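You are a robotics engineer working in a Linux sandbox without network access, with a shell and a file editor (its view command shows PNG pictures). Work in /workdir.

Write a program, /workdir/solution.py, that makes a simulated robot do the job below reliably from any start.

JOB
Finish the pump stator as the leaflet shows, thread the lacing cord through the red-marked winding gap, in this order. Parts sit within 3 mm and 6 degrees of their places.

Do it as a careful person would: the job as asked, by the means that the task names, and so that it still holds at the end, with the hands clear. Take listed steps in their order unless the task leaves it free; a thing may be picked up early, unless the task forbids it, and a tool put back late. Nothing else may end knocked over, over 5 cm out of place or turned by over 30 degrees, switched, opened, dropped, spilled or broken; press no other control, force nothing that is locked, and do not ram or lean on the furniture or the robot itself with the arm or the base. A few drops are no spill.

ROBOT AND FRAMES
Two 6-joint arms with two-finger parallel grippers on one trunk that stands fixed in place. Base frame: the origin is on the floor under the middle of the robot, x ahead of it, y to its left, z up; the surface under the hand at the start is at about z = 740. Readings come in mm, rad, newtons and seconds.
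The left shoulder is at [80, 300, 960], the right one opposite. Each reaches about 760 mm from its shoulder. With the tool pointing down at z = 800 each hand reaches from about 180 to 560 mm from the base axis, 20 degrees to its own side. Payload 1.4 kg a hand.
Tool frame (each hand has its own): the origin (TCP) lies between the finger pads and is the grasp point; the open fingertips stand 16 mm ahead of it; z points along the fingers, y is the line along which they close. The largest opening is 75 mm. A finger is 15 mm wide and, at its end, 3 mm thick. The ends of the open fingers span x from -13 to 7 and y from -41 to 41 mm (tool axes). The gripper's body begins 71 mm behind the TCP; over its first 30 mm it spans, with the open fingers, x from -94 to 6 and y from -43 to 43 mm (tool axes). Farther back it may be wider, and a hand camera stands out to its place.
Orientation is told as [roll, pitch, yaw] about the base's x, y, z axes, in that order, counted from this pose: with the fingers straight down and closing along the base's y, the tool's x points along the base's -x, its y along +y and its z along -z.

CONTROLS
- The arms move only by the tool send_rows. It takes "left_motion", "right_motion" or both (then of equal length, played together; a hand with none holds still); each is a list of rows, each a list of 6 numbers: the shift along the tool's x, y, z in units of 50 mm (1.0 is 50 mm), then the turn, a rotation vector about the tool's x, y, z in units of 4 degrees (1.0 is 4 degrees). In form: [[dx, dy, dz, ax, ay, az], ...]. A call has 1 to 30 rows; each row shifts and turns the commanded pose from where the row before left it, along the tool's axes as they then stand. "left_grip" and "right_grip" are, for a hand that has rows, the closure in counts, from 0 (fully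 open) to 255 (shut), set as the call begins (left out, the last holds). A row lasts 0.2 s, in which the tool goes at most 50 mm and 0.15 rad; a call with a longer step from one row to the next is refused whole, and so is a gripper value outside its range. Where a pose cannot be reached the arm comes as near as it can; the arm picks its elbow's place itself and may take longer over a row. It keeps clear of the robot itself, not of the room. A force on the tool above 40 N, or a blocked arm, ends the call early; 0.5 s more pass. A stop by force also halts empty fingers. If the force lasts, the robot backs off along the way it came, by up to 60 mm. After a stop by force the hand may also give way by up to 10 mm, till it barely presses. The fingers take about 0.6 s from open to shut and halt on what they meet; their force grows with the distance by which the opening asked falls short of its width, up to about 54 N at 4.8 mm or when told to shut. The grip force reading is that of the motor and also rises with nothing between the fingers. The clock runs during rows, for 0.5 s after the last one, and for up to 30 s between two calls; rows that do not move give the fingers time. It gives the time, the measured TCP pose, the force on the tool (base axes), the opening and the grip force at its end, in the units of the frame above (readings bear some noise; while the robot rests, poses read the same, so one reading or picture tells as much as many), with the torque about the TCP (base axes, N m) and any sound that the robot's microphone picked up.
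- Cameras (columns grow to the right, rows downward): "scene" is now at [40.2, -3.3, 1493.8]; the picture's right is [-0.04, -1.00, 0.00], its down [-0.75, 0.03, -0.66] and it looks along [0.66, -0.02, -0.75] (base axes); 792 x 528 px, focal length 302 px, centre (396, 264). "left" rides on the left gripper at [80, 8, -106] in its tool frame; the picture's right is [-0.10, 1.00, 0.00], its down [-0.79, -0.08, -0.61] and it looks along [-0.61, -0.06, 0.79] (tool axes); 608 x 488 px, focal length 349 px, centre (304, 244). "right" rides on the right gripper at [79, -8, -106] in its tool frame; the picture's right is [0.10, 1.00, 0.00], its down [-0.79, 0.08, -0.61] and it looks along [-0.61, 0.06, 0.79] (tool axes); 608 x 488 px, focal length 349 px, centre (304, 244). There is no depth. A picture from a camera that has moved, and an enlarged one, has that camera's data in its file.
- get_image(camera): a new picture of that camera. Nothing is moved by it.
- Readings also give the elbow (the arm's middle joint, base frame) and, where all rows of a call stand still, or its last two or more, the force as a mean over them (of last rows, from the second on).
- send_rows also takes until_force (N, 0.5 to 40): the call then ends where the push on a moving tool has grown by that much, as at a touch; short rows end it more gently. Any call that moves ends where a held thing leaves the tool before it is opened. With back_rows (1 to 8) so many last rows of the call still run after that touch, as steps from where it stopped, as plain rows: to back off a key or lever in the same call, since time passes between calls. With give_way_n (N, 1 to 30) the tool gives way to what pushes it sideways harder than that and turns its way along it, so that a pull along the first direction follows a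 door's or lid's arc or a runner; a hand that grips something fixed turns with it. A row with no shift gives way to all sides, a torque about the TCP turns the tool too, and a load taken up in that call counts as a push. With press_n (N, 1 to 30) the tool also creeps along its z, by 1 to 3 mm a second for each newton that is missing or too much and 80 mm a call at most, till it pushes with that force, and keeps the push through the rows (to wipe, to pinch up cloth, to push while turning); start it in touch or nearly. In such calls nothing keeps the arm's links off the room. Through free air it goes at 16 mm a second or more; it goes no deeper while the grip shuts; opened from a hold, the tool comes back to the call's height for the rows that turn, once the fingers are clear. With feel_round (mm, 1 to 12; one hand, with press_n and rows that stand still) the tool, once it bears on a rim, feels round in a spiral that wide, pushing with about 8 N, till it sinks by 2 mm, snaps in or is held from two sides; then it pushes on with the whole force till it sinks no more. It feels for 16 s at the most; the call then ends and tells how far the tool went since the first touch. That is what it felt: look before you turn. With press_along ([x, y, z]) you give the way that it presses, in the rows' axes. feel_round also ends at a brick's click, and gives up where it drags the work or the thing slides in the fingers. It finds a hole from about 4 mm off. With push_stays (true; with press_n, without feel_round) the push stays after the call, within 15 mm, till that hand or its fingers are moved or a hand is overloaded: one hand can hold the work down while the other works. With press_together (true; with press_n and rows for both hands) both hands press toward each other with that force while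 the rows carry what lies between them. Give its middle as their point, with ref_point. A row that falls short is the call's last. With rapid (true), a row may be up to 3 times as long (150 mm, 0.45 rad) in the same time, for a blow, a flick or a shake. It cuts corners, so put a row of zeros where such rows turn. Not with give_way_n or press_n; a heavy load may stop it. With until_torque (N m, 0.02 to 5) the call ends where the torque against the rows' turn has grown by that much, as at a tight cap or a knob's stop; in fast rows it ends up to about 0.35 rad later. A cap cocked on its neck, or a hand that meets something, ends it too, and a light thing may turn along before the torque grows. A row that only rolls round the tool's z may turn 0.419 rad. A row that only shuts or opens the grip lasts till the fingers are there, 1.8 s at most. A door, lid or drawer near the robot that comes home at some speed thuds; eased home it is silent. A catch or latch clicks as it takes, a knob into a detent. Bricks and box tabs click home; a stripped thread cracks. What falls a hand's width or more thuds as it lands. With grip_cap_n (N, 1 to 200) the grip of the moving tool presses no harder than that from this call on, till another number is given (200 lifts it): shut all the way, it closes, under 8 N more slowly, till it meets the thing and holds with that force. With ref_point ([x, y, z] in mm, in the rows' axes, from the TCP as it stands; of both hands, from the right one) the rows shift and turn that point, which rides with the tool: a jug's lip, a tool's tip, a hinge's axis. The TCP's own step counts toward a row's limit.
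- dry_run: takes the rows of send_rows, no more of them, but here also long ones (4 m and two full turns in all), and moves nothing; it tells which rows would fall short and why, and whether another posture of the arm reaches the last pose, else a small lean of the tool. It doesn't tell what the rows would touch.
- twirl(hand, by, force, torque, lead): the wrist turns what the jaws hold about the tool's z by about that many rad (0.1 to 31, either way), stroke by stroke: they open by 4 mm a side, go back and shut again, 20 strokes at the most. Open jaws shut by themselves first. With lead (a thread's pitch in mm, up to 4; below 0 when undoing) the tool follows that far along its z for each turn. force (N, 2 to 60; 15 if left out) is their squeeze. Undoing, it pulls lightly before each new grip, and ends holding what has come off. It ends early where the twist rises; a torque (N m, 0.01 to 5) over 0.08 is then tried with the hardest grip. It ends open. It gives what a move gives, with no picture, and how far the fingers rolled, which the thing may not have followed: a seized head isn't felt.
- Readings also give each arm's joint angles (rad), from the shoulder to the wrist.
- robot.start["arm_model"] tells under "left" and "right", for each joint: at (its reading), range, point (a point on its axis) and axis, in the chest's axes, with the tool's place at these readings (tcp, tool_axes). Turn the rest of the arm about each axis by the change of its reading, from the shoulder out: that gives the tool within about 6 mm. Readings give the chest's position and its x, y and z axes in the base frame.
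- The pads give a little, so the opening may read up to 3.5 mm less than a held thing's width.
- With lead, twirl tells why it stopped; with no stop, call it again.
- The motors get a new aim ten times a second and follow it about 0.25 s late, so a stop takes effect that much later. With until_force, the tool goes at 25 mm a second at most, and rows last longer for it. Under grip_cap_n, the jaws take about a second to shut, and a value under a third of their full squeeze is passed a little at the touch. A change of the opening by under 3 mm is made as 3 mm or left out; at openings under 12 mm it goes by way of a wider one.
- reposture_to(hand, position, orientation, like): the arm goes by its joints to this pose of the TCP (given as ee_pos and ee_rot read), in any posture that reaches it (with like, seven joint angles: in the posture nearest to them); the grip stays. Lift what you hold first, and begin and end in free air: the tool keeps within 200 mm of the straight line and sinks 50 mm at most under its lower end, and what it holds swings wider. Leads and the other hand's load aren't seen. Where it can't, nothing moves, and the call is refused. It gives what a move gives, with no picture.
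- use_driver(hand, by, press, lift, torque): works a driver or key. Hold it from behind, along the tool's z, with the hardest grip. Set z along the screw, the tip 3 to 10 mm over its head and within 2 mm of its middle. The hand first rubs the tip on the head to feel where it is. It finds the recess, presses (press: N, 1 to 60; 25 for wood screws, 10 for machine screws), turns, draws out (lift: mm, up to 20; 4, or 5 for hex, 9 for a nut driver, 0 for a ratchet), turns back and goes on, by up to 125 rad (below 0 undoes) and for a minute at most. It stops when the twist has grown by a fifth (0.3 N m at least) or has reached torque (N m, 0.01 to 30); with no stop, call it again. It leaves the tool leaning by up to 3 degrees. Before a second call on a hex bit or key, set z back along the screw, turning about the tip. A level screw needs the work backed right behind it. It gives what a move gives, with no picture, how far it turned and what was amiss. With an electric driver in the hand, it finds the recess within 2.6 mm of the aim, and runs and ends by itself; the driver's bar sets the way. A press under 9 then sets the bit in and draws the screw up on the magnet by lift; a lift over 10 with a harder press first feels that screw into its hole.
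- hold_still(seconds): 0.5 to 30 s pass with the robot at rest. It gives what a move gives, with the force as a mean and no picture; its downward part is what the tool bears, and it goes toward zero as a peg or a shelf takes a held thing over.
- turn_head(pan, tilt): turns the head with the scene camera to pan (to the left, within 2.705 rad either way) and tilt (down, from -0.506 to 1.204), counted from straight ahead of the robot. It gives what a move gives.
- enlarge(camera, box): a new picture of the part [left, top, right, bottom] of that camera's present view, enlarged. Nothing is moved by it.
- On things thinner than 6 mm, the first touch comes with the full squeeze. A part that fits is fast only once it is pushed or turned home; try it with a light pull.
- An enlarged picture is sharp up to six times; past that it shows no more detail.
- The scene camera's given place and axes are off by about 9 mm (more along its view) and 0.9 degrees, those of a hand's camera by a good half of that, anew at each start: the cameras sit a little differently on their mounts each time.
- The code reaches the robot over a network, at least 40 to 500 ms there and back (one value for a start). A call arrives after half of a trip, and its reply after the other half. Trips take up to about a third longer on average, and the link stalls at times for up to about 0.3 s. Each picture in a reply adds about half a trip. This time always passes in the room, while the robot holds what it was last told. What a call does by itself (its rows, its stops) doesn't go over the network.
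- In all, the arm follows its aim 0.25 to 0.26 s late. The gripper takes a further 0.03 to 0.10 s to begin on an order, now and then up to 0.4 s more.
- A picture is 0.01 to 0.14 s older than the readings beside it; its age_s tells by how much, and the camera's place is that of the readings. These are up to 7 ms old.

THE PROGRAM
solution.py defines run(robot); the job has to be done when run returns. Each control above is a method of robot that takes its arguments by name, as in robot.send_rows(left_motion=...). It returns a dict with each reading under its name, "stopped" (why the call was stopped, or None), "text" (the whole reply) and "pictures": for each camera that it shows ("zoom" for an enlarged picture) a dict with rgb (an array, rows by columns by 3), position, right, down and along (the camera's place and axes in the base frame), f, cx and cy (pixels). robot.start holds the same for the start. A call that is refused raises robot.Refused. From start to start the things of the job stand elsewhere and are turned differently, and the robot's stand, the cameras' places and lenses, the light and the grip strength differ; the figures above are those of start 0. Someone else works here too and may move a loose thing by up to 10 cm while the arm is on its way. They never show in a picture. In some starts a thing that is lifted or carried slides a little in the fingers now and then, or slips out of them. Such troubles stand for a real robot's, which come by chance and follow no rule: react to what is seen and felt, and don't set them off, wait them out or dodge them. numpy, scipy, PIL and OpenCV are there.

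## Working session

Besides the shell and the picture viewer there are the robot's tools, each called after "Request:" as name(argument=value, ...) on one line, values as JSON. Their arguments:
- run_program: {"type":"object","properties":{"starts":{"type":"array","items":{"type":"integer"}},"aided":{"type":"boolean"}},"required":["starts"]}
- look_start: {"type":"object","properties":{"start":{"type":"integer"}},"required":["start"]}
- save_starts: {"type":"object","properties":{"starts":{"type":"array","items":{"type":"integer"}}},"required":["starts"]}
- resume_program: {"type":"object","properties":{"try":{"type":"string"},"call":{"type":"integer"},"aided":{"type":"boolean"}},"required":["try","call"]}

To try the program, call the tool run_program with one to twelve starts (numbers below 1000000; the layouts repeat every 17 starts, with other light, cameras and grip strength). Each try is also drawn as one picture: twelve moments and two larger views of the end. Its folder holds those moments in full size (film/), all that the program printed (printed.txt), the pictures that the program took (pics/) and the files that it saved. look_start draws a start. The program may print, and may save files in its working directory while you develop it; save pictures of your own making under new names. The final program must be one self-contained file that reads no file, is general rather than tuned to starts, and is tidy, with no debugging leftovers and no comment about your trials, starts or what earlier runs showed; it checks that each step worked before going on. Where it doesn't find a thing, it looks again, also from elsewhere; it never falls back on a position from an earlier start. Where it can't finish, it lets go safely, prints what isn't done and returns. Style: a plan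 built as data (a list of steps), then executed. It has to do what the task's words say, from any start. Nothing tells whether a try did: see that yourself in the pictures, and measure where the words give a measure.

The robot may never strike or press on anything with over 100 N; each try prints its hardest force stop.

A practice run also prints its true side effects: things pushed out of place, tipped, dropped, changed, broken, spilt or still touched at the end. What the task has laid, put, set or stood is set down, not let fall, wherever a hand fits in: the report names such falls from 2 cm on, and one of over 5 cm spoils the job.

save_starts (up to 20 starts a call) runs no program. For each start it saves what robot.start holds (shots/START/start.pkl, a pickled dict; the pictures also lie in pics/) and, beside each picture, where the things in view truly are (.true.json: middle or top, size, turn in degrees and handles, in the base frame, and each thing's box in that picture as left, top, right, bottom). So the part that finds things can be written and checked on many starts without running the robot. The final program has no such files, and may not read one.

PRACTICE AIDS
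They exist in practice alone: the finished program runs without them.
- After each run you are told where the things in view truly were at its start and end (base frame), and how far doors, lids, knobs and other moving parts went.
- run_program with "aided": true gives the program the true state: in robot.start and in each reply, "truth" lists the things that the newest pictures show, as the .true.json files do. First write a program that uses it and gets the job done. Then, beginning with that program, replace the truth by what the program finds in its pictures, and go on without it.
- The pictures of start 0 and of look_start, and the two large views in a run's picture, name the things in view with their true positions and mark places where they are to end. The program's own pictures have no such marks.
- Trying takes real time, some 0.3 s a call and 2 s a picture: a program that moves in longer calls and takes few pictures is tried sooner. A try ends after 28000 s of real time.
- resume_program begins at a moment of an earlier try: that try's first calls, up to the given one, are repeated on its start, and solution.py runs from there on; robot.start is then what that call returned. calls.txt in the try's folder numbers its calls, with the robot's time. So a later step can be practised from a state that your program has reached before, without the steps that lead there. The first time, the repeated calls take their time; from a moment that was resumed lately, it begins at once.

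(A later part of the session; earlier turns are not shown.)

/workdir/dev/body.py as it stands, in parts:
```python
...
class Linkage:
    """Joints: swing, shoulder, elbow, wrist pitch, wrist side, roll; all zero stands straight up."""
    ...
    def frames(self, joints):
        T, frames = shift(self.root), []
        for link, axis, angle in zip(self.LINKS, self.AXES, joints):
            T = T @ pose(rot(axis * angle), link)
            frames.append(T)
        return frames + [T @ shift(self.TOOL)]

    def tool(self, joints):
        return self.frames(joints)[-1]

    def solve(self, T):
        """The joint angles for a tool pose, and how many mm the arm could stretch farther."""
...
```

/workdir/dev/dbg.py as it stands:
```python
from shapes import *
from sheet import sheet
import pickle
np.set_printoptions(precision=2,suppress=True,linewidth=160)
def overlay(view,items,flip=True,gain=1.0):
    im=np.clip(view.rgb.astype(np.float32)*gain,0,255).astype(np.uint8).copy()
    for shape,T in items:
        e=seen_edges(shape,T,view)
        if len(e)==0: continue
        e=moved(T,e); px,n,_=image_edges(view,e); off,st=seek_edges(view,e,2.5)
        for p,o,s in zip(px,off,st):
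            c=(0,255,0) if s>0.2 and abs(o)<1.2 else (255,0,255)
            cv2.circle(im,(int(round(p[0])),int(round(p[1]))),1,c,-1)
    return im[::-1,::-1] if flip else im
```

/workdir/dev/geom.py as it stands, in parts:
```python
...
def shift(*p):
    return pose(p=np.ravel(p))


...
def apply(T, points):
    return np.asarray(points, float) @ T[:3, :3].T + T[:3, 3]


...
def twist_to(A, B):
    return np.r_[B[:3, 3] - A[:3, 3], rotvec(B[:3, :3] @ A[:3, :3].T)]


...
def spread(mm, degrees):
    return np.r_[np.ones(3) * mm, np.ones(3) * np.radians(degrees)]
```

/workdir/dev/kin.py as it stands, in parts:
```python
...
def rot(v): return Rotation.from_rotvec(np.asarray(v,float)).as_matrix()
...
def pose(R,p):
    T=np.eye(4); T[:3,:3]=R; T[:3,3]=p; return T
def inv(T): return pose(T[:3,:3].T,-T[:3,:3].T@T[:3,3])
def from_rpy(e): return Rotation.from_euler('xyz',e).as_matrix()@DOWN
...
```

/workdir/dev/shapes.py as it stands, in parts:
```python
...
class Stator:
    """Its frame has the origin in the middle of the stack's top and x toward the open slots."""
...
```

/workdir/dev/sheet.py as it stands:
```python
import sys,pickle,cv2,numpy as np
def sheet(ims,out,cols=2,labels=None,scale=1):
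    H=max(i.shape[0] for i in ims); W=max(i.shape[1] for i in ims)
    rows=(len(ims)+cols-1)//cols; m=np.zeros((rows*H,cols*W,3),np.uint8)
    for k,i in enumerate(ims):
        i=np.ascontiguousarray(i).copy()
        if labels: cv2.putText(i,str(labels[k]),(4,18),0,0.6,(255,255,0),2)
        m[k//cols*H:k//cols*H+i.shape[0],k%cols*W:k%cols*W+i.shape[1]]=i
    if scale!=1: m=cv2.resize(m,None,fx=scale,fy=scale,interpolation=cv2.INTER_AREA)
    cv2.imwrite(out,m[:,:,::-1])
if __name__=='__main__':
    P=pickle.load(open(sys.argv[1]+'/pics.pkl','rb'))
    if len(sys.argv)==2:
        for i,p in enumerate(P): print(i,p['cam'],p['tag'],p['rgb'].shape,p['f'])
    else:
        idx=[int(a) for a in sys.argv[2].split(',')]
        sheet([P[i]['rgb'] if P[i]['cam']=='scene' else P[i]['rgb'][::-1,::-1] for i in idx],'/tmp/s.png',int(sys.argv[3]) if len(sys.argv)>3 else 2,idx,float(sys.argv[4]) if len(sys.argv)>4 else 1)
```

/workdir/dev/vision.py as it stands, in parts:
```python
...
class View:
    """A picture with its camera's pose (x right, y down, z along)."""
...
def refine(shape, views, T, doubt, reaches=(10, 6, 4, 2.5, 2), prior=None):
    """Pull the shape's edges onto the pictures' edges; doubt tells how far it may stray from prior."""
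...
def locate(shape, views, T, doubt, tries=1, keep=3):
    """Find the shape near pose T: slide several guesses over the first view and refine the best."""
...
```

Request:
run_program(starts=[0,19,24], aided=true)

```text
start 0: the program crashed; ended at 92 s after 96 calls; force stops 0; side effects: none; picture: runs/008_start0/film.png
truly, at the start (base frame, mm): slot wedge middle [546.0, 365.0, 779.0], turned -90.0 degrees; slot wedge middle [546.0, 329.0, 779.0], turned -90.0 degrees; slot wedge middle [546.0, 293.0, 779.0], turned -90.0 degrees; slot wedge middle [546.0, 257.0, 779.0], turned -90.0 degrees; slot wedge middle [546.0, 221.0, 779.0], turned -90.0 degrees; slot wedge middle [546.0, 185.0, 779.0], turned -90.0 degrees; phase separator middle [525.0, -200.0, 766.0], turned -90.0 degrees; phase separator middle [525.0, -248.0, 766.0], turned -90.0 degrees; phase separator middle [525.0, -296.0, 766.0], turned -90.0 degrees; blue lead sleeve middle [525.0, -345.0, 782.0], turned -90.0 degrees; lacing cord middle [500.0, -54.0, 772.0]; red-marked winding gap top [554.0, 4.0, 843.0], turned -45.0 degrees; lacing bodkin middle [517.0, -105.0, 755.0], turned -91.0 degrees; yellow patch lead middle [500.0, 549.0, 743.0]; blue patch lead middle [600.0, 549.0, 743.0]; blue plug middle [626.0, 660.0, 746.0], turned 0.0 degrees
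truly, at the end (base frame, mm): slot wedge middle [546.0, 293.0, 779.0], turned -90.0 degrees; slot wedge middle [546.0, 257.0, 779.0], turned -90.0 degrees; slot wedge middle [546.0, 221.0, 779.0], turned -90.0 degrees; slot wedge middle [546.0, 185.0, 779.0], turned -90.0 degrees; phase separator middle [525.0, -200.0, 766.0], turned -90.0 degrees; phase separator middle [525.0, -248.0, 766.0], turned -90.0 degrees; phase separator middle [525.0, -296.0, 766.0], turned -90.0 degrees; red lead sleeve middle [525.0, -382.0, 782.0], turned -90.0 degrees; yellow lead sleeve middle [525.0, -419.0, 782.0], turned -90.0 degrees; blue lead sleeve middle [525.0, -345.0, 782.0], turned -90.0 degrees; lacing cord middle [500.0, -54.0, 772.0]; red-marked winding gap top [554.0, 4.0, 843.0], turned -45.0 degrees; lacing bodkin middle [517.0, -105.0, 755.0], turned -91.0 degrees
[600.  50. 835.]
unreachable left [610.  50. 970.] 17.417142522517565
Traceback (most recent call last):
  File "/workdir/dev/e5.py", line 33, in run
    T=T.copy(); T[ax,3]+=st; x.send(h,[T]); x.zoom_at(b,S+[20,0,10],2,'fine'); x.pics[-1]['cmd']=T
                             ~~~~~~^^^^^^^
  File "/workdir/dev/xl.py", line 20, in send
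    r=s.r.send_rows(**{h+'_motion':s.rows(h,part)},**k); s.st.update(r); s.cmd[h]=part[-1]
Refused: row 1 steps farther than a row can; nothing moved

start 19: the program crashed; ended at 126 s after 96 calls; force stops 0; side effects: none; picture: runs/008_start19/film.png
truly, at the start (base frame, mm): slot wedge middle [496.0, 315.0, 779.0], turned -90.0 degrees; slot wedge middle [496.0, 279.0, 779.0], turned -90.0 degrees; slot wedge middle [496.0, 243.0, 779.0], turned -90.0 degrees; slot wedge middle [496.0, 207.0, 779.0], turned -90.0 degrees; slot wedge middle [496.0, 171.0, 779.0], turned -90.0 degrees; slot wedge middle [496.0, 135.0, 779.0], turned -90.0 degrees; phase separator middle [475.0, -250.0, 766.0], turned -90.0 degrees; phase separator middle [475.0, -298.0, 766.0], turned -90.0 degrees; phase separator middle [475.0, -346.0, 766.0], turned -90.0 degrees; red lead sleeve middle [475.0, -432.0, 782.0], turned -90.0 degrees; yellow lead sleeve middle [475.0, -469.0, 782.0], turned -90.0 degrees; lacing cord middle [453.0, -103.0, 772.0]; red-marked winding gap top [504.0, -46.0, 843.0], turned -45.0 degrees; lacing bodkin middle [481.0, -153.0, 755.0], turned -86.0 degrees; yellow patch lead middle [450.0, 499.0, 743.0]; blue patch lead middle [550.0, 499.0, 743.0]
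truly, at the end (base frame, mm): slot wedge middle [496.0, 315.0, 779.0], turned -90.0 degrees; slot wedge middle [496.0, 279.0, 779.0], turned -90.0 degrees; slot wedge middle [496.0, 243.0, 779.0], turned -90.0 degrees; slot wedge middle [496.0, 207.0, 779.0], turned -90.0 degrees; slot wedge middle [496.0, 171.0, 779.0], turned -90.0 degrees; slot wedge middle [496.0, 135.0, 779.0], turned -90.0 degrees; phase separator middle [475.0, -250.0, 766.0], turned -90.0 degrees; phase separator middle [475.0, -298.0, 766.0], turned -90.0 degrees; phase separator middle [475.0, -346.0, 766.0], turned -90.0 degrees; red lead sleeve middle [475.0, -432.0, 782.0], turned -90.0 degrees; yellow lead sleeve middle [475.0, -469.0, 782.0], turned -90.0 degrees; blue lead sleeve middle [475.0, -395.0, 782.0], turned -90.0 degrees; lacing cord middle [453.0, -103.0, 772.0]; red-marked winding gap top [504.0, -46.0, 843.0], turned -45.0 degrees; lacing bodkin middle [481.0, -153.0, 755.0], turned -86.0 degrees; blue patch lead middle [550.0, 499.0, 743.0]
[550.   0. 835.]
unreachable left [560.   0. 970.] 1.7839640650580377
Traceback (most recent call last):
  File "/workdir/dev/e5.py", line 33, in run
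    T=T.copy(); T[ax,3]+=st; x.send(h,[T]); x.zoom_at(b,S+[20,0,10],2,'fine'); x.pics[-1]['cmd']=T
                             ~~~~~~^^^^^^^
  File "/workdir/dev/xl.py", line 20, in send
    r=s.r.send_rows(**{h+'_motion':s.rows(h,part)},**k); s.st.update(r); s.cmd[h]=part[-1]
Refused: row 1 steps farther than a row can; nothing moved

start 24: the program ran to its end; ended at 196 s after 260 calls; force stops 0; side effects: none; picture: runs/008_start24/film.png
truly, at the start (base frame, mm): slot wedge middle [446.0, 465.0, 779.0], turned -90.0 degrees; slot wedge middle [446.0, 429.0, 779.0], turned -90.0 degrees; slot wedge middle [446.0, 393.0, 779.0], turned -90.0 degrees; slot wedge middle [446.0, 357.0, 779.0], turned -90.0 degrees; slot wedge middle [446.0, 321.0, 779.0], turned -90.0 degrees; slot wedge middle [446.0, 285.0, 779.0], turned -90.0 degrees; phase separator middle [425.0, -100.0, 766.0], turned -90.0 degrees; phase separator middle [425.0, -148.0, 766.0], turned -90.0 degrees; phase separator middle [425.0, -196.0, 766.0], turned -90.0 degrees; red lead sleeve middle [425.0, -282.0, 782.0], turned -90.0 degrees; yellow lead sleeve middle [425.0, -319.0, 782.0], turned -90.0 degrees; blue lead sleeve middle [425.0, -245.0, 782.0], turned -90.0 degrees; lacing cord middle [400.0, 45.0, 773.0]; red-marked winding gap top [454.0, 104.0, 843.0], turned -45.0 degrees; lacing bodkin middle [419.0, -19.0, 755.0], turned -89.0 degrees; pump stator leaflet middle [764.0, 241.0, 873.0], turned -82.0 degrees
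truly, at the end (base frame, mm): slot wedge middle [446.0, 465.0, 779.0], turned -90.0 degrees; slot wedge middle [446.0, 429.0, 779.0], turned -90.0 degrees; slot wedge middle [446.0, 393.0, 779.0], turned -90.0 degrees; slot wedge middle [446.0, 357.0, 779.0], turned -90.0 degrees; slot wedge middle [446.0, 321.0, 779.0], turned -90.0 degrees; slot wedge middle [446.0, 285.0, 779.0], turned -90.0 degrees; phase separator middle [425.0, -100.0, 766.0], turned -90.0 degrees; phase separator middle [425.0, -148.0, 766.0], turned -90.0 degrees; phase separator middle [425.0, -196.0, 766.0], turned -90.0 degrees; red lead sleeve middle [425.0, -282.0, 782.0], turned -90.0 degrees; yellow lead sleeve middle [425.0, -319.0, 782.0], turned -90.0 degrees; blue lead sleeve middle [425.0, -245.0, 782.0], turned -90.0 degrees; lacing cord middle [400.0, 45.0, 773.0]; red-marked winding gap top [454.0, 104.0, 843.0], turned -45.0 degrees; lacing bodkin middle [419.0, -19.0, 755.0], turned -89.0 degrees; pump stator leaflet middle [764.0, 241.0, 873.0], turned -82.0 degrees
[500. 150. 835.]
```

```bash
cd /workdir; for r in runs/008_*; do ls -l --time-style=full-iso $r/pics | sed -n '2p;$p' | awk '{print $7,$9}'; done
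cat > dev/calfit.py <<'E'
from dbg import *
from body import *
import sys,time
def load(run): return pickle.load(open(f'/workdir/runs/{run}/pics.pkl','rb'))
def fits(run,S):
    P=load(run); W=shift(*S,835); st=Stator(); out=[]
    groups={}
    for i,p in enumerate(P):
        if p['tag']!='fine': groups.setdefault((p['cam'],p['tag']),[]).append(p)
    for (cam,tag),ps in groups.items():
        views=[View(p) for p in ps][::-1]
        t=time.time()
        f=locate(st,views[:1],W,spread(14,3) if cam!='scene' else spread(12,1),tries=20)
        cam_true=W@inv(f.T)@views[0].told
        tw=twist_to(views[0].told,cam_true)
        print(cam,tag,round(f.share,2),f.count,tw[:3],np.degrees(tw[3:]),'sd',np.sqrt(np.diag(f.covariance))[:3],np.degrees(np.sqrt(np.diag(f.covariance))[3:]),round(time.time()-t,1))
        out.append(dict(cam=cam,tag=tag,told=views[0].told,fit=f.T,true=cam_true,share=f.share,count=f.count,cov=f.covariance,state=ps[-1]['state']))
    pickle.dump(out,open(f'/workdir/runs/{run}/fits.pkl','wb'))
if __name__=='__main__': fits(sys.argv[1],(float(sys.argv[2]),float(sys.argv[3])))
E
dev/py dev/calfit.py 008_start24 500 150
```

```text
00:00:00.000000000 000_left.json
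00:00:00.000000000 109_left.png
00:00:00.000000000 000_left.json
00:00:00.000000000 116_left.png
00:00:00.000000000 000_left.json
00:00:00.000000000 286_zoom.png
scene s 0.77 515 [15.81  9.25  2.73] [-0.96 -0.53  0.12] sd [0.44 0.14 0.61] [0.09 0.14 0.08] 2.0
left pose0 0.57 353 [12.17  0.1  -6.54] [-0.9   1.52  4.09] sd [0.17 0.16 0.27] [0.08 0.1  0.08] 1.7
left pose1 0.69 431 [16.27 13.53 -3.84] [-2.06  1.51  3.69] sd [0.2  0.08 0.2 ] [0.1  0.12 0.09] 1.7
left pose2 0.65 380 [ 8.51 -4.19  1.43] [-1.55  1.97  3.39] sd [0.06 0.35 0.25] [0.08 0.1  0.08] 1.6
left pose3 0.39 234 [27.91 -0.85 -2.33] [-1.4   3.1   2.49] sd [0.21 0.43 0.4 ] [0.12 0.13 0.1 ] 1.6
left pose4 0.77 498 [16.52  9.7  -2.78] [-2.31  1.52  3.31] sd [0.17 0.05 0.17] [0.07 0.11 0.08] 1.7
left pose5 0.66 456 [16.19  6.87 -2.25] [-2.06  1.78  2.71] sd [0.25 0.05 0.2 ] [0.07 0.11 0.07] 1.9
left pose6 0.72 384 [16.05 17.58  2.06] [-2.85  1.32  3.35] sd [0.23 0.07 0.26] [0.11 0.24 0.11] 1.5
left pose7 0.65 327 [10.29 -5.97  4.35] [-2.05  2.18  2.82] sd [0.21 0.33 0.21] [0.08 0.11 0.1 ] 1.6
left pose8 0.49 253 [  0.76   4.56 -14.11] [-3.56 -0.43  3.34] sd [0.31 0.47 0.36] [0.15 0.14 0.1 ] 1.5
left pose9 0.48 203 [24.6  15.64 11.65] [-2.43  1.62 -0.66] sd [0.36 0.65 0.35] [0.11 0.16 0.12] 1.6
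left pose10 0.73 434 [16.92  5.83 -0.23] [-2.61  2.02  3.12] sd [0.27 0.12 0.26] [0.07 0.12 0.07] 1.5
left pose11 0.63 400 [ 8.52 -1.88 -6.36] [-1.71  1.16  3.8 ] sd [0.1  0.28 0.24] [0.08 0.09 0.09] 1.6
left pose12 0.67 356 [15.3  -3.19  4.21] [-2.65  1.95  2.36] sd [0.35 0.34 0.3 ] [0.1  0.12 0.08] 1.5
left pose13 0.62 391 [10.53 -3.57 -3.35] [-1.13  1.45  4.01] sd [0.16 0.29 0.27] [0.08 0.09 0.08] 1.6
left pose14 0.53 278 [19.41  1.1   5.45] [-0.42  4.47  2.16] sd [0.39 0.27 0.42] [0.14 0.17 0.09] 1.6
left pose15 0.48 334 [18.04 -8.22 -5.21] [-1.17  2.43  2.41] sd [0.19 0.3  0.37] [0.17 0.12 0.1 ] 1.7
left pose16 0.58 347 [23.84  9.69  2.45] [-0.89  2.7   3.55] sd [0.28 0.1  0.3 ] [0.11 0.16 0.11] 1.5
left pose17 0.62 348 [15.16 -2.4   2.64] [-2.41  2.27  2.53] sd [0.27 0.31 0.27] [0.11 0.14 0.1 ] 1.3
left pose18 0.65 360 [16.04  1.89 -0.04] [-2.59  1.49  3.08] sd [0.24 0.28 0.3 ] [0.09 0.1  0.08] 1.3
left pose19 0.64 312 [12.15 -5.08  3.85] [-2.31  2.17  2.73] sd [0.25 0.38 0.25] [0.09 0.1  0.09] 1.3
left pose20 0.67 394 [16.45  3.34  0.62] [-2.68  1.81  2.63] sd [0.35 0.21 0.31] [0.07 0.13 0.08] 1.4
left pose21 0.52 297 [17.44 -2.45 -1.64] [-1.48  1.55  3.1 ] sd [0.35 0.42 0.36] [0.1  0.13 0.09] 1.3
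right pose0 0.44 257 [ 1.96 -9.73 26.42] [2.67 1.31 2.51] sd [0.39 0.29 0.37] [0.22 0.25 0.19] 1.4
right pose1 0.56 287 [-7.72  5.2   6.17] [ 3.18 -1.44 -2.27] sd [0.16 0.71 0.57] [0.21 0.12 0.09] 1.3
right pose2 0.62 357 [-3.5   8.95  9.9 ] [ 3.43  0.51 -0.86] sd [0.33 0.34 0.46] [0.14 0.16 0.11] 1.3
right pose3 0.58 325 [ 4.28  7.43 13.8 ] [ 3.07  1.64 -0.04] sd [0.35 0.42 0.44] [0.25 0.25 0.21] 1.3
right pose4 0.81 330 [-0.42  3.57  5.01] [ 3.41 -1.17 -1.24] sd [0.12 0.6  0.34] [0.14 0.1  0.1 ] 1.4
right pose5 0.74 286 [-2.56  2.9   6.2 ] [ 3.19 -0.47 -1.54] sd [0.23 0.7  0.4 ] [0.13 0.12 0.1 ] 1.4
right pose6 0.37 150 [-18.73 -21.57   1.9 ] [ 1.69 -3.19 -1.25] sd [0.21 0.91 0.53] [0.2  0.18 0.13] 1.4
right pose7 0.39 199 [11.64  7.99 22.15] [1.81 0.39 0.62] sd [0.45 0.6  0.48] [0.2  0.19 0.17] 1.4
right pose8 0.62 347 [-0.99 13.84  7.21] [ 4.59 -0.37 -2.34] sd [0.24 0.11 0.2 ] [0.08 0.1  0.06] 1.3
right pose9 0.72 378 [-2.52  9.62  3.31] [ 3.83 -0.46 -1.44] sd [0.19 0.32 0.3 ] [0.16 0.12 0.12] 1.3
right pose10 0.35 169 [-3.44 -6.21 -5.55] [ 2.08 -1.43 -0.23] sd [0.26 0.57 0.43] [0.19 0.15 0.13] 1.4
right pose11 0.69 335 [-4.94  8.06  6.89] [ 3.28 -0.24 -1.36] sd [0.15 0.31 0.24] [0.22 0.1  0.13] 1.4
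right pose12 0.63 366 [-3.66  9.51  2.59] [ 3.92  0.09 -1.63] sd [0.21 0.2  0.23] [0.12 0.11 0.1 ] 1.3
right pose13 0.64 345 [-4.6  10.82  4.27] [ 4.23  0.68 -0.98] sd [0.32 0.18 0.27] [0.1  0.12 0.09] 1.3
right pose14 0.69 368 [-5.37 13.39  8.85] [ 2.41 -0.58 -2.27] sd [0.14 0.39 0.31] [0.25 0.11 0.13] 1.3
right pose15 0.76 398 [-1.01  7.79  4.16] [ 3.89 -0.25 -1.37] sd [0.21 0.34 0.32] [0.22 0.14 0.12] 1.3
right pose16 0.66 326 [-3.17  8.98  5.84] [ 4.23 -0.38 -0.97] sd [0.23 0.26 0.22] [0.11 0.11 0.12] 1.3
right pose17 0.35 180 [-19.01   8.18   6.72] [-0.35 -1.33 -2.78] sd [0.19 0.5  0.39] [0.18 0.18 0.18] 1.3
right pose18 0.69 297 [-3.47  4.78  9.12] [ 2.9  -0.25 -1.09] sd [0.17 0.59 0.33] [0.26 0.12 0.18] 1.4
right pose19 0.29 147 [13.13 -2.2  13.66] [0.19 1.58 0.66] sd [0.51 0.78 0.52] [0.19 0.21 0.15] 1.4
right pose20 0.62 332 [-3.21  7.53  5.76] [ 3.26  0.41 -1.33] sd [0.23 0.4  0.4 ] [0.12 0.12 0.11] 1.3
right pose21 0.65 331 [-3.52 14.27  9.26] [ 3.17 -0.63 -1.63] sd [0.22 0.33 0.29] [0.3  0.12 0.23] 1.3
```

```bash
cd /workdir; cat > dev/calmodel.py <<'E'
from calfit import *
from scipy.optimize import least_squares
from kin import from_rpy
LK={'left':Linkage((60,300,960)),'right':Linkage((60,-300,960))}
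def readT(s,h): return pose(from_rpy(s[h+'_ee_rot']),s[h+'_ee_pos'])
def torques(L,q):
    F=L.frames(q)
    masses=[(1.0,F[2][:3,3]),(0.6,F[3][:3,3]),(0.4,F[4][:3,3]),(0.7,apply(F[5],(0,0,80)))]
    return np.array([sum(m*np.cross(c-F[j][:3,3],-Z)@(F[j][:3,:3]@L.AXES[j]) for k,(m,c) in enumerate(masses) if k>=j-2+(j<4)-0 or k==3 or (j<2)) for j in range(6)])*9.81e-3
def model(x,h,told,T,mode):
    L=LK[h]; q,_=L.solve(T); tq=torques(L,q)
    d=x[:6].copy()
    if mode>=1: d[1:5]+=x[12:16]*tq[1:5]
    if mode>=2: d[1:5]+=x[16:20]*np.tanh(tq[1:5]/0.05)
    return L.tool(q+np.radians(d))@inv(L.tool(q))@told@pose(rot(np.radians(x[9:12])),x[6:9])
def fitmodel(D,h,S,mode):
    W=shift(*S,835)
    def res(x,raw=False):
        r=[]
        for d in D:
            C=model(x,h,d['told'],readT(d['state'],h),mode)
            tw=twist_to(d['fit'],d['told']@inv(C)@W)
            r.append(np.r_[tw[:3],np.degrees(tw[3:])] if raw else np.r_[tw[:3]/1.5,np.degrees(tw[3:])/0.3])
        if raw: return np.array(r)
        return np.r_[np.ravel(r),x[:6]/3,x[6:9]/4,x[9:12]/0.5,x[12:16]/[0.3,0.3,1.5,1.5],x[16:20]/0.5]
    s=least_squares(res,np.zeros(20),loss='soft_l1'); return s.x,res(s.x,True)
if __name__=='__main__':
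    run=sys.argv[1]; S=(float(sys.argv[2]),float(sys.argv[3])); W=shift(*S,835)
    A=pickle.load(open(f'/workdir/runs/{run}/fits.pkl','rb')); P=load(run); st=Stator()
    for h in LK:
        D=[d for d in A if d['cam']==h]
        if not D: continue
        x,r=fitmodel([d for d in D if d['share']>0.55],h,S,1)
        for d in D:
            v=[View(p) for p in P if p['cam']==h and p['tag']==d['tag']][-1]
            C=model(x,h,d['told'],readT(d['state'],h),1)
            f=locate(st,[v],d['told']@inv(C)@W,spread(4,0.8),tries=6)
            if f.share>d['share']: d.update(fit=f.T,share=f.share,cov=f.covariance)
        print([round(float(d['share']),2) for d in D])
        for mode in(0,1,2):
            x,r=fitmodel(D,h,S,mode); print(h,mode,'off',x[:6],'mount',x[6:12],'flex',x[12:16],'back',x[16:],'\n   rms',np.sqrt((r**2).mean(0)),'med',np.median(np.abs(r),0))
        print(np.c_[r,[torques(LK[h],LK[h].solve(readT(d['state'],h))[0]) for d in D]])
    pickle.dump(A,open(f'/workdir/runs/{run}/fits.pkl','wb'))
E
time dev/py dev/calmodel.py 008_start24 500 150
```

```text
[0.57, 0.69, 0.66, 0.64, 0.79, 0.67, 0.72, 0.65, 0.59, 0.7, 0.73, 0.64, 0.68, 0.62, 0.68, 0.65, 0.66, 0.7, 0.66, 0.64, 0.67, 0.6]
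left 0 off [ 1.49  0.75 -0.97  0.78  1.75 -2.57] mount [ 9.26  5.03 13.15  0.74  0.13 -0.11] flex [0. 0. 0. 0.] back [0. 0. 0. 0.] 
   rms [1.21 2.28 1.32 0.23 0.19 0.18] med [0.86 1.14 1.05 0.21 0.15 0.14]
left 1 off [ 1.5   1.08 -1.32  0.69  1.65 -2.59] mount [ 8.84  4.42 12.66  0.93  0.1  -0.14] flex [-0.04  0.03  0.18 -1.21] back [0. 0. 0. 0.] 
   rms [0.94 2.05 1.3  0.2  0.21 0.18] med [0.65 1.03 1.   0.17 0.1  0.13]
left 2 off [ 1.5   1.06 -1.3   0.63  1.65 -2.59] mount [ 8.84  4.41 12.63  0.95  0.1  -0.14] flex [-0.04  0.03  0.16 -1.17] back [ 0.03 -0.03  0.06 -0.02] 
   rms [0.94 2.04 1.3  0.2  0.21 0.19] med [0.66 1.   0.99 0.17 0.1  0.13]
[[ 0.04  2.51  0.13  0.15 -0.09  0.04  0.    7.07  4.3   0.15 -0.03  0.  ]
 [-0.25  2.14 -2.24  0.08 -0.07 -0.19  0.    6.84  4.43  0.24  0.13 -0.  ]
 [ 0.73  0.16  0.52 -0.25  0.01 -0.04  0.    8.65  4.29  0.26 -0.3  -0.  ]
 [ 1.98 -0.99  0.56  0.32  0.07  0.13  0.    7.65  4.52  0.36 -0.06 -0.  ]
 [-0.46  0.42 -1.69  0.06 -0.17 -0.21  0.    6.3   4.67  0.46  0.1   0.  ]
 [-0.75  1.05 -2.8   0.07 -0.19 -0.37  0.    4.62  4.83  0.63  0.14  0.  ]
 [ 1.03 -0.66 -2.29 -0.34  0.74 -0.5   0.    5.01  4.26  0.12  0.25 -0.  ]
 [-0.65  0.58 -0.2   0.17  0.16 -0.14  0.    4.82  4.45  0.25 -0.38 -0.  ]
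 [-0.07  4.78  1.08  0.25 -0.03 -0.05  0.    4.7   4.27  0.07 -0.22 -0.  ]
 [ 2.07 -3.53  2.02 -0.13 -0.16 -0.15  0.    5.16  4.84  0.63 -0.26  0.  ]
 [-0.79 -0.34 -0.4  -0.25  0.12 -0.1   0.    5.29  4.82  0.63  0.01  0.  ]
 [ 0.08  0.19  1.39  0.3  -0.01 -0.01  0.    7.28  4.36  0.2  -0.14  0.  ]
 [ 0.44 -1.    1.03 -0.01 -0.04 -0.17  0.    3.28  4.82  0.65 -0.25  0.  ]
 [ 0.66  1.49  1.24  0.26 -0.02  0.11  0.    6.18  4.38  0.21 -0.12  0.  ]
 [-0.78  5.65 -1.71  0.26  0.29  0.05  0.    5.07  4.61  0.41 -0.15  0.  ]
 [-0.7   1.67 -0.52  0.18  0.18  0.19  0.    6.28  4.63  0.46 -0.18  0.  ]
 [ 1.78  1.08 -0.1   0.1  -0.03  0.12  0.    5.85  4.33  0.13  0.04 -0.  ]
 [-0.29 -0.41  0.11 -0.16 -0.3  -0.18  0.    3.86  4.77  0.57 -0.23 -0.  ]
 [ 1.54 -1.34  0.94  0.17 -0.02 -0.1   0.    5.41  4.75  0.6  -0.11 -0.  ]
 [-0.18 -0.67  0.34  0.11  0.17 -0.03  0.    5.01  4.65  0.45 -0.32 -0.  ]
 [ 0.51 -0.47 -0.31 -0.09 -0.19 -0.2   0.    4.02  4.94  0.76 -0.05 -0.  ]
 [ 0.49 -0.79  1.23  0.26 -0.08 -0.2   0.    5.54  4.54  0.34 -0.11 -0.  ]]
[0.65, 0.56, 0.67, 0.67, 0.82, 0.75, 0.71, 0.54, 0.62, 0.72, 0.72, 0.74, 0.63, 0.64, 0.78, 0.76, 0.66, 0.7, 0.73, 0.61, 0.62, 0.7]
right 0 off [-0.31 -0.4  -0.09 -2.35 -2.62  2.27] mount [ 2.47  3.18 -3.67  0.02 -0.38 -0.3 ] flex [0. 0. 0. 0.] back [0. 0. 0. 0.] 
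   rms [0.74 0.89 1.21 0.21 0.2  0.17] med [0.52 0.66 0.71 0.1  0.09 0.13]
right 1 off [-0.19 -1.79  0.13 -2.58 -2.45  2.37] mount [ 1.46  3.59 -2.67 -0.06 -0.31 -0.21] flex [0.13 0.07 0.05 0.59] back [0. 0. 0. 0.] 
   rms [0.68 0.79 0.77 0.18 0.17 0.18] med [0.5  0.57 0.53 0.12 0.09 0.14]
right 2 off [-0.18 -1.75  0.12 -2.55 -2.44  2.38] mount [ 1.43  3.67 -2.84 -0.03 -0.31 -0.21] flex [ 0.14  0.08 -0.    0.72] back [-0.04  0.   -0.05 -0.06] 
   rms [0.7  0.77 0.77 0.17 0.17 0.18] med [0.51 0.52 0.53 0.12 0.08 0.15]
[[-1.48 -0.93  1.16 -0.09  0.07  0.08  0.    8.62  4.77  0.66 -0.16  0.  ]
 [-0.87 -0.97  1.59 -0.3  -0.44 -0.2   0.    6.67  4.33  0.24  0.17  0.  ]
 [-0.28 -0.49  0.49 -0.17  0.18  0.1   0.    8.8   4.81  0.76 -0.02 -0.  ]
 [-0.78  1.48 -1.05 -0.14 -0.19 -0.04  0.    7.95  4.87  0.67  0.02  0.  ]
 [-0.39  0.32  1.18  0.17  0.06  0.15  0.    6.33  4.63  0.44  0.27 -0.  ]
 [ 0.12 -0.87  0.08 -0.13 -0.04 -0.16  0.    5.67  4.58  0.38  0.32  0.  ]
 [-0.53  0.18  1.39  0.05 -0.16  0.16  0.    8.08  4.91  0.74  0.15  0.  ]
 [ 1.01  0.08 -0.67 -0.14  0.23  0.11  0.    6.87  4.81  0.61 -0.03  0.  ]
 [-0.1  -0.66 -0.55  0.12 -0.37 -0.46  0.    8.04  4.44  0.29 -0.22 -0.  ]
 [-0.29  1.61 -0.85 -0.11 -0.    0.03  0.    7.48  4.59  0.53  0.06 -0.  ]
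 [-0.53  0.2   0.39  0.25  0.09  0.29  0.    7.31  4.86  0.68  0.05  0.  ]
 [ 0.81 -1.07 -0.17 -0.01 -0.08 -0.07  0.    7.73  4.96  0.76  0.14 -0.  ]
 [ 0.17  0.09 -0.62  0.   -0.19 -0.21  0.    9.15  4.59  0.57  0.01  0.  ]
 [-0.48  1.16 -1.08  0.02 -0.16 -0.    0.    8.82  4.78  0.74 -0.08  0.  ]
 [ 0.4   0.45 -0.51  0.16  0.    0.12  0.    8.65  4.54  0.44  0.12 -0.  ]
 [ 1.26  0.29 -0.49 -0.07  0.12 -0.01  0.    7.17  4.66  0.57  0.08  0.  ]
 [ 0.17 -0.53 -0.15 -0.08 -0.09 -0.18  0.    7.09  5.01  0.81 -0.02  0.  ]
 [ 0.49  0.82  0.57  0.27  0.02  0.27  0.    7.68  4.71  0.66  0.06 -0.  ]
 [ 0.11 -0.26 -0.34 -0.02 -0.01  0.04  0.    6.44  4.81  0.6   0.27  0.  ]
 [ 0.75 -0.47 -0.22  0.07 -0.   -0.14  0.    5.73  4.9   0.69  0.02  0.  ]
 [ 1.02 -0.69  0.21 -0.46 -0.08 -0.15  0.    8.46  4.75  0.64  0.13 -0.  ]
 [-0.85  0.51  0.33  0.15 -0.07  0.16  0.    8.14  4.84  0.65 -0.01 -0.  ]]
real	1m9.981s
user	1m7.042s
sys	0m1.512s
```

```bash
cd /workdir; cat > /tmp/fine.py <<'E'
from calmodel import *
P=[p for p in load('008_start24') if p['tag']=='fine']
st=Stator(); W=shift(500,150,835)
A=pickle.load(open('/workdir/runs/008_start24/fits.pkl','rb'))
x,r=fitmodel([d for d in A if d['cam']=='left'],'left',(500,150),0)
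last=None; tip=np.array([30,0,40.])
for p in P[1:]:
    v=View(p); T=readT(p['state'],'left')
    C=model(x,'left',v.told,T,0)
    f=locate(st,[v],v.told@inv(C)@W,spread(3,0.6),tries=3) if last is None else refine(st,[v],v.told@inv(C)@last,spread(3,1),(6,4,2.5,2,2))
    if last is None: print(f.share,np.sqrt(np.diag(f.covariance)))
    last=C@inv(v.told)@f.T
    true=W@inv(f.T)@v.told
    # a point 50 mm below the tcp, rigid with the camera
    if p is P[1]:
        loc=apply(inv(C),apply(C@inv(v.told),T[:3,3])-Z*50); t0=apply(true,loc); r0=apply(C,loc); c0=p['cmd'][:3,3]; R0=true.copy(); C0=C.copy()
    print('cmd',p['cmd'][:3,3]-c0,'read',apply(C,loc)-r0,'true',apply(true,loc)-t0,'diff',apply(true,loc)-t0-apply(C,loc)+r0,np.degrees(twist_to(R0,true)[3:]-twist_to(C0,C)[3:]),round(f.share,2))
E
dev/py /tmp/fine.py
```

```text
0.8686868686868687 [0.34 0.1  0.36 0.   0.   0.  ]
cmd [0. 0. 0.] read [0. 0. 0.] true [0. 0. 0.] diff [0. 0. 0.] [0. 0. 0.] 0.87
cmd [0.5 0.  0. ] read [ 1.03  0.23 -0.52] true [ 1.07 -0.31 -0.44] diff [ 0.05 -0.54  0.07] [-0.02  0.01 -0.08] 0.85
cmd [1. 0. 0.] read [ 1.03  0.23 -0.51] true [ 1.06 -0.31 -0.43] diff [ 0.02 -0.54  0.08] [-0.01  0.02 -0.05] 0.86
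cmd [1.5 0.  0. ] read [ 2.51 -0.21 -0.54] true [ 2.21 -0.65 -0.57] diff [-0.3  -0.44 -0.04] [-0.03 -0.01 -0.08] 0.87
cmd [2. 0. 0.] read [ 2.71 -0.45 -0.63] true [ 2.43 -0.72 -0.64] diff [-0.27 -0.26 -0.02] [-0.03 -0.   -0.03] 0.88
cmd [2.5 0.  0. ] read [ 2.71 -0.45 -0.62] true [ 2.45 -0.72 -0.65] diff [-0.25 -0.26 -0.03] [-0.04  0.01 -0.05] 0.87
cmd [2. 0. 0.] read [ 2.71 -0.45 -0.62] true [ 2.46 -0.72 -0.66] diff [-0.24 -0.26 -0.04] [-0.04 -0.   -0.06] 0.88
cmd [1.5 0.  0. ] read [ 2.78  0.03 -0.46] true [ 2.44 -0.72 -0.64] diff [-0.34 -0.75 -0.18] [-0.02  0.02 -0.09] 0.87
cmd [1. 0. 0.] read [ 2.61 -0.07 -0.55] true [ 2.33 -0.7  -0.67] diff [-0.27 -0.63 -0.12] [-0.03 -0.02 -0.1 ] 0.85
cmd [0.5 0.  0. ] read [ 2.5  -0.49 -0.56] true [ 2.86 -0.93 -1.32] diff [ 0.36 -0.44 -0.76] [ 0.01  0.09 -0.14] 0.78
cmd [0. 0. 0.] read [ 2.49 -0.5  -0.57] true [ 2.96 -0.93 -1.41] diff [ 0.47 -0.43 -0.84] [-0.01  0.1  -0.18] 0.76
cmd [-0.5  0.   0. ] read [ 2.49 -0.5  -0.57] true [ 2.97 -0.93 -1.41] diff [ 0.48 -0.43 -0.84] [-0.02  0.12 -0.18] 0.76
cmd [-0.5  0.5  0. ] read [ 1.2   1.09 -2.73] true [ 0.94  0.22 -3.17] diff [-0.26 -0.87 -0.44] [-0.27  0.03 -0.27] 0.78
cmd [-0.5  1.   0. ] read [ 1.2   1.13 -2.85] true [ 0.99 -0.18 -3.24] diff [-0.21 -1.31 -0.39] [-0.06  0.01 -0.17] 0.86
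cmd [-0.5  1.5  0. ] read [ 0.9   1.51 -2.94] true [ 0.58 -0.08 -3.38] diff [-0.33 -1.58 -0.44] [-0.05 -0.03 -0.19] 0.85
cmd [-0.5  2.   0. ] read [ 0.9   1.51 -2.93] true [ 0.59 -0.08 -3.39] diff [-0.31 -1.58 -0.45] [-0.05 -0.02 -0.19] 0.85
cmd [-0.5  2.5  0. ] read [ 0.65  1.8  -3.38] true [ 0.28  0.01 -3.77] diff [-0.37 -1.8  -0.4 ] [-0.03  0.01 -0.18] 0.84
cmd [-0.5  3.   0. ] read [ 0.52  2.42 -2.25] true [-0.18  0.64 -2.67] diff [-0.69 -1.78 -0.42] [ 0.01 -0.03 -0.17] 0.81
cmd [-0.5  2.5  0. ] read [ 0.52  2.34 -2.26] true [-0.1   0.64 -2.72] diff [-0.62 -1.7  -0.46] [-0.01 -0.01 -0.2 ] 0.82
cmd [-0.5  2.   0. ] read [ 0.52  2.2  -2.25] true [-0.16  0.61 -2.52] diff [-0.68 -1.59 -0.28] [ 0.01 -0.08 -0.14] 0.8
cmd [-0.5  1.5  0. ] read [ 0.1   1.58 -2.12] true [-0.14  0.61 -2.53] diff [-0.24 -0.97 -0.41] [-0.01 -0.04 -0.06] 0.81
cmd [-0.5  1.   0. ] read [ 0.1   1.58 -2.12] true [-0.18  0.61 -2.51] diff [-0.28 -0.97 -0.38] [-0.01 -0.06 -0.06] 0.8
cmd [-0.5  0.5  0. ] read [ 0.01  0.6  -2.4 ] true [ 0.5   0.28 -2.99] diff [ 0.49 -0.32 -0.6 ] [ 0.03  0.03 -0.13] 0.73
cmd [-0.5  0.   0. ] read [-0.15  0.35 -2.36] true [-0.09  0.47 -2.59] diff [ 0.06  0.12 -0.23] [-0.03 -0.03 -0.01] 0.82
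cmd [-0.5  0.   0.5] read [-0.15  0.35 -2.35] true [-0.11  0.47 -2.57] diff [ 0.03  0.12 -0.22] [-0.02 -0.03  0.01] 0.82
cmd [-0.5  0.   1. ] read [-0.15  0.35 -2.35] true [-0.05  0.47 -2.62] diff [ 0.1   0.12 -0.27] [-0.03 -0.   -0.01] 0.83
cmd [-0.5  0.   1.5] read [-0.37  0.17 -1.64] true [ 0.01  0.33 -1.99] diff [ 0.38  0.17 -0.35] [-0.05  0.01 -0.04] 0.84
cmd [-0.5  0.   2. ] read [-0.25  0.79 -1.66] true [ 0.    0.33 -2.01] diff [ 0.25 -0.45 -0.35] [-0.04 -0.01 -0.1 ] 0.84
cmd [-0.5  0.   2.5] read [-0.02  0.42 -0.88] true [ 0.05  0.25 -1.33] diff [ 0.07 -0.17 -0.44] [-0.02  0.01 -0.02] 0.83
cmd [-0.5  0.   3. ] read [-0.2   0.68 -0.93] true [-0.27  0.34 -1.45] diff [-0.07 -0.34 -0.53] [-0.01  0.01 -0.02] 0.82
cmd [-0.5  0.   2.5] read [-0.17  0.7  -0.99] true [-0.24  0.33 -1.45] diff [-0.07 -0.37 -0.46] [-0.01  0.01 -0.03] 0.83
cmd [-0.5  0.   2. ] read [ 0.37  0.45 -0.27] true [ 0.31  0.16 -0.64] diff [-0.06 -0.29 -0.37] [-0.02 -0.03 -0.06] 0.84
cmd [-0.5  0.   1.5] read [ 0.1  -0.11 -0.43] true [ 0.29  0.08 -0.63] diff [ 0.19  0.19 -0.2 ] [-0.01  0.01 -0.02] 0.85
cmd [-0.5  0.   1. ] read [ 0.29  0.15 -0.54] true [ 0.28  0.08 -0.62] diff [-0.01 -0.07 -0.09] [-0.   -0.   -0.03] 0.86
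cmd [-0.5  0.   0.5] read [ 0.31  0.27 -0.92] true [ 0.33  0.09 -1.11] diff [ 0.02 -0.19 -0.18] [-0.01  0.02 -0.06] 0.85
cmd [-0.5  0.   0. ] read [ 0.13  0.56 -1.05] true [ 0.16  0.11 -1.39] diff [ 0.03 -0.45 -0.34] [-0.   -0.01 -0.09] 0.86
```

```bash
cd /workdir
cat > /tmp/fv.py <<'E'
from calfit import *
ims=[]
for s in (0,1,2,3,5,8,9,12,13,14,15,16):
    st=pickle.load(open(f'/workdir/shots/{s}/start.pkl','rb'))
    ims.append(st['pictures']['left' if s%2 else 'right']['rgb'][::-1,::-1])
sheet(ims,'/tmp/s.png',4,None,0.66)
from kin import from_rpy
for s in range(4):
  st=pickle.load(open(f'/workdir/shots/{s}/start.pkl','rb'))
  for h in('left','right'):
    v=View(st['pictures'][h]); T=pose(from_rpy(st[h+'_ee_rot']),st[h+'_ee_pos']); M=inv(T)@v.told
    print(h,v.f,M[:3,3],M[:3,2],M[:3,0],st['pictures'][h]['position'],st['pictures'][h]['along'])
E
dev/py /tmp/fv.py
```

```text
left 349.4 [  78.37    7.28 -106.21] [-0.61 -0.06  0.79] [-0.1  1.  -0. ] [320.3 309.  988.6] [ 0.61 -0.05 -0.79]
right 349.4 [  79.86   -7.98 -105.69] [-0.61  0.06  0.79] [ 0.1  1.  -0. ] [ 318.7 -309.   988.5] [ 0.61  0.06 -0.79]
left 349.4 [  78.42    7.81 -105.64] [-0.61 -0.06  0.79] [-0.1  1.   0. ] [319.4 309.7 989.7] [ 0.6  -0.05 -0.79]
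right 349.4 [  79.96   -8.25 -105.78] [-0.61  0.06  0.79] [ 0.1  1.  -0. ] [ 318.5 -307.5  989. ] [ 0.61  0.06 -0.79]
left 349.4 [  80.32    7.75 -104.29] [-0.61 -0.06  0.79] [-0.1  1.   0. ] [316.3 306.6 992.9] [ 0.6  -0.07 -0.8 ]
right 349.4 [  79.94   -8.18 -106.04] [-0.61  0.06  0.79] [0.1 1.  0. ] [ 317.2 -309.3  989.8] [ 0.6   0.05 -0.8 ]
left 349.4 [  78.2     7.38 -105.61] [-0.61 -0.06  0.79] [-0.1  1.   0. ] [319.9 308.8 989.7] [ 0.61 -0.05 -0.79]
right 349.4 [  80.     -7.94 -105.5 ] [-0.61  0.06  0.79] [0.1 1.  0. ] [ 315.9 -308.8  990. ] [ 0.6   0.06 -0.8 ]
```

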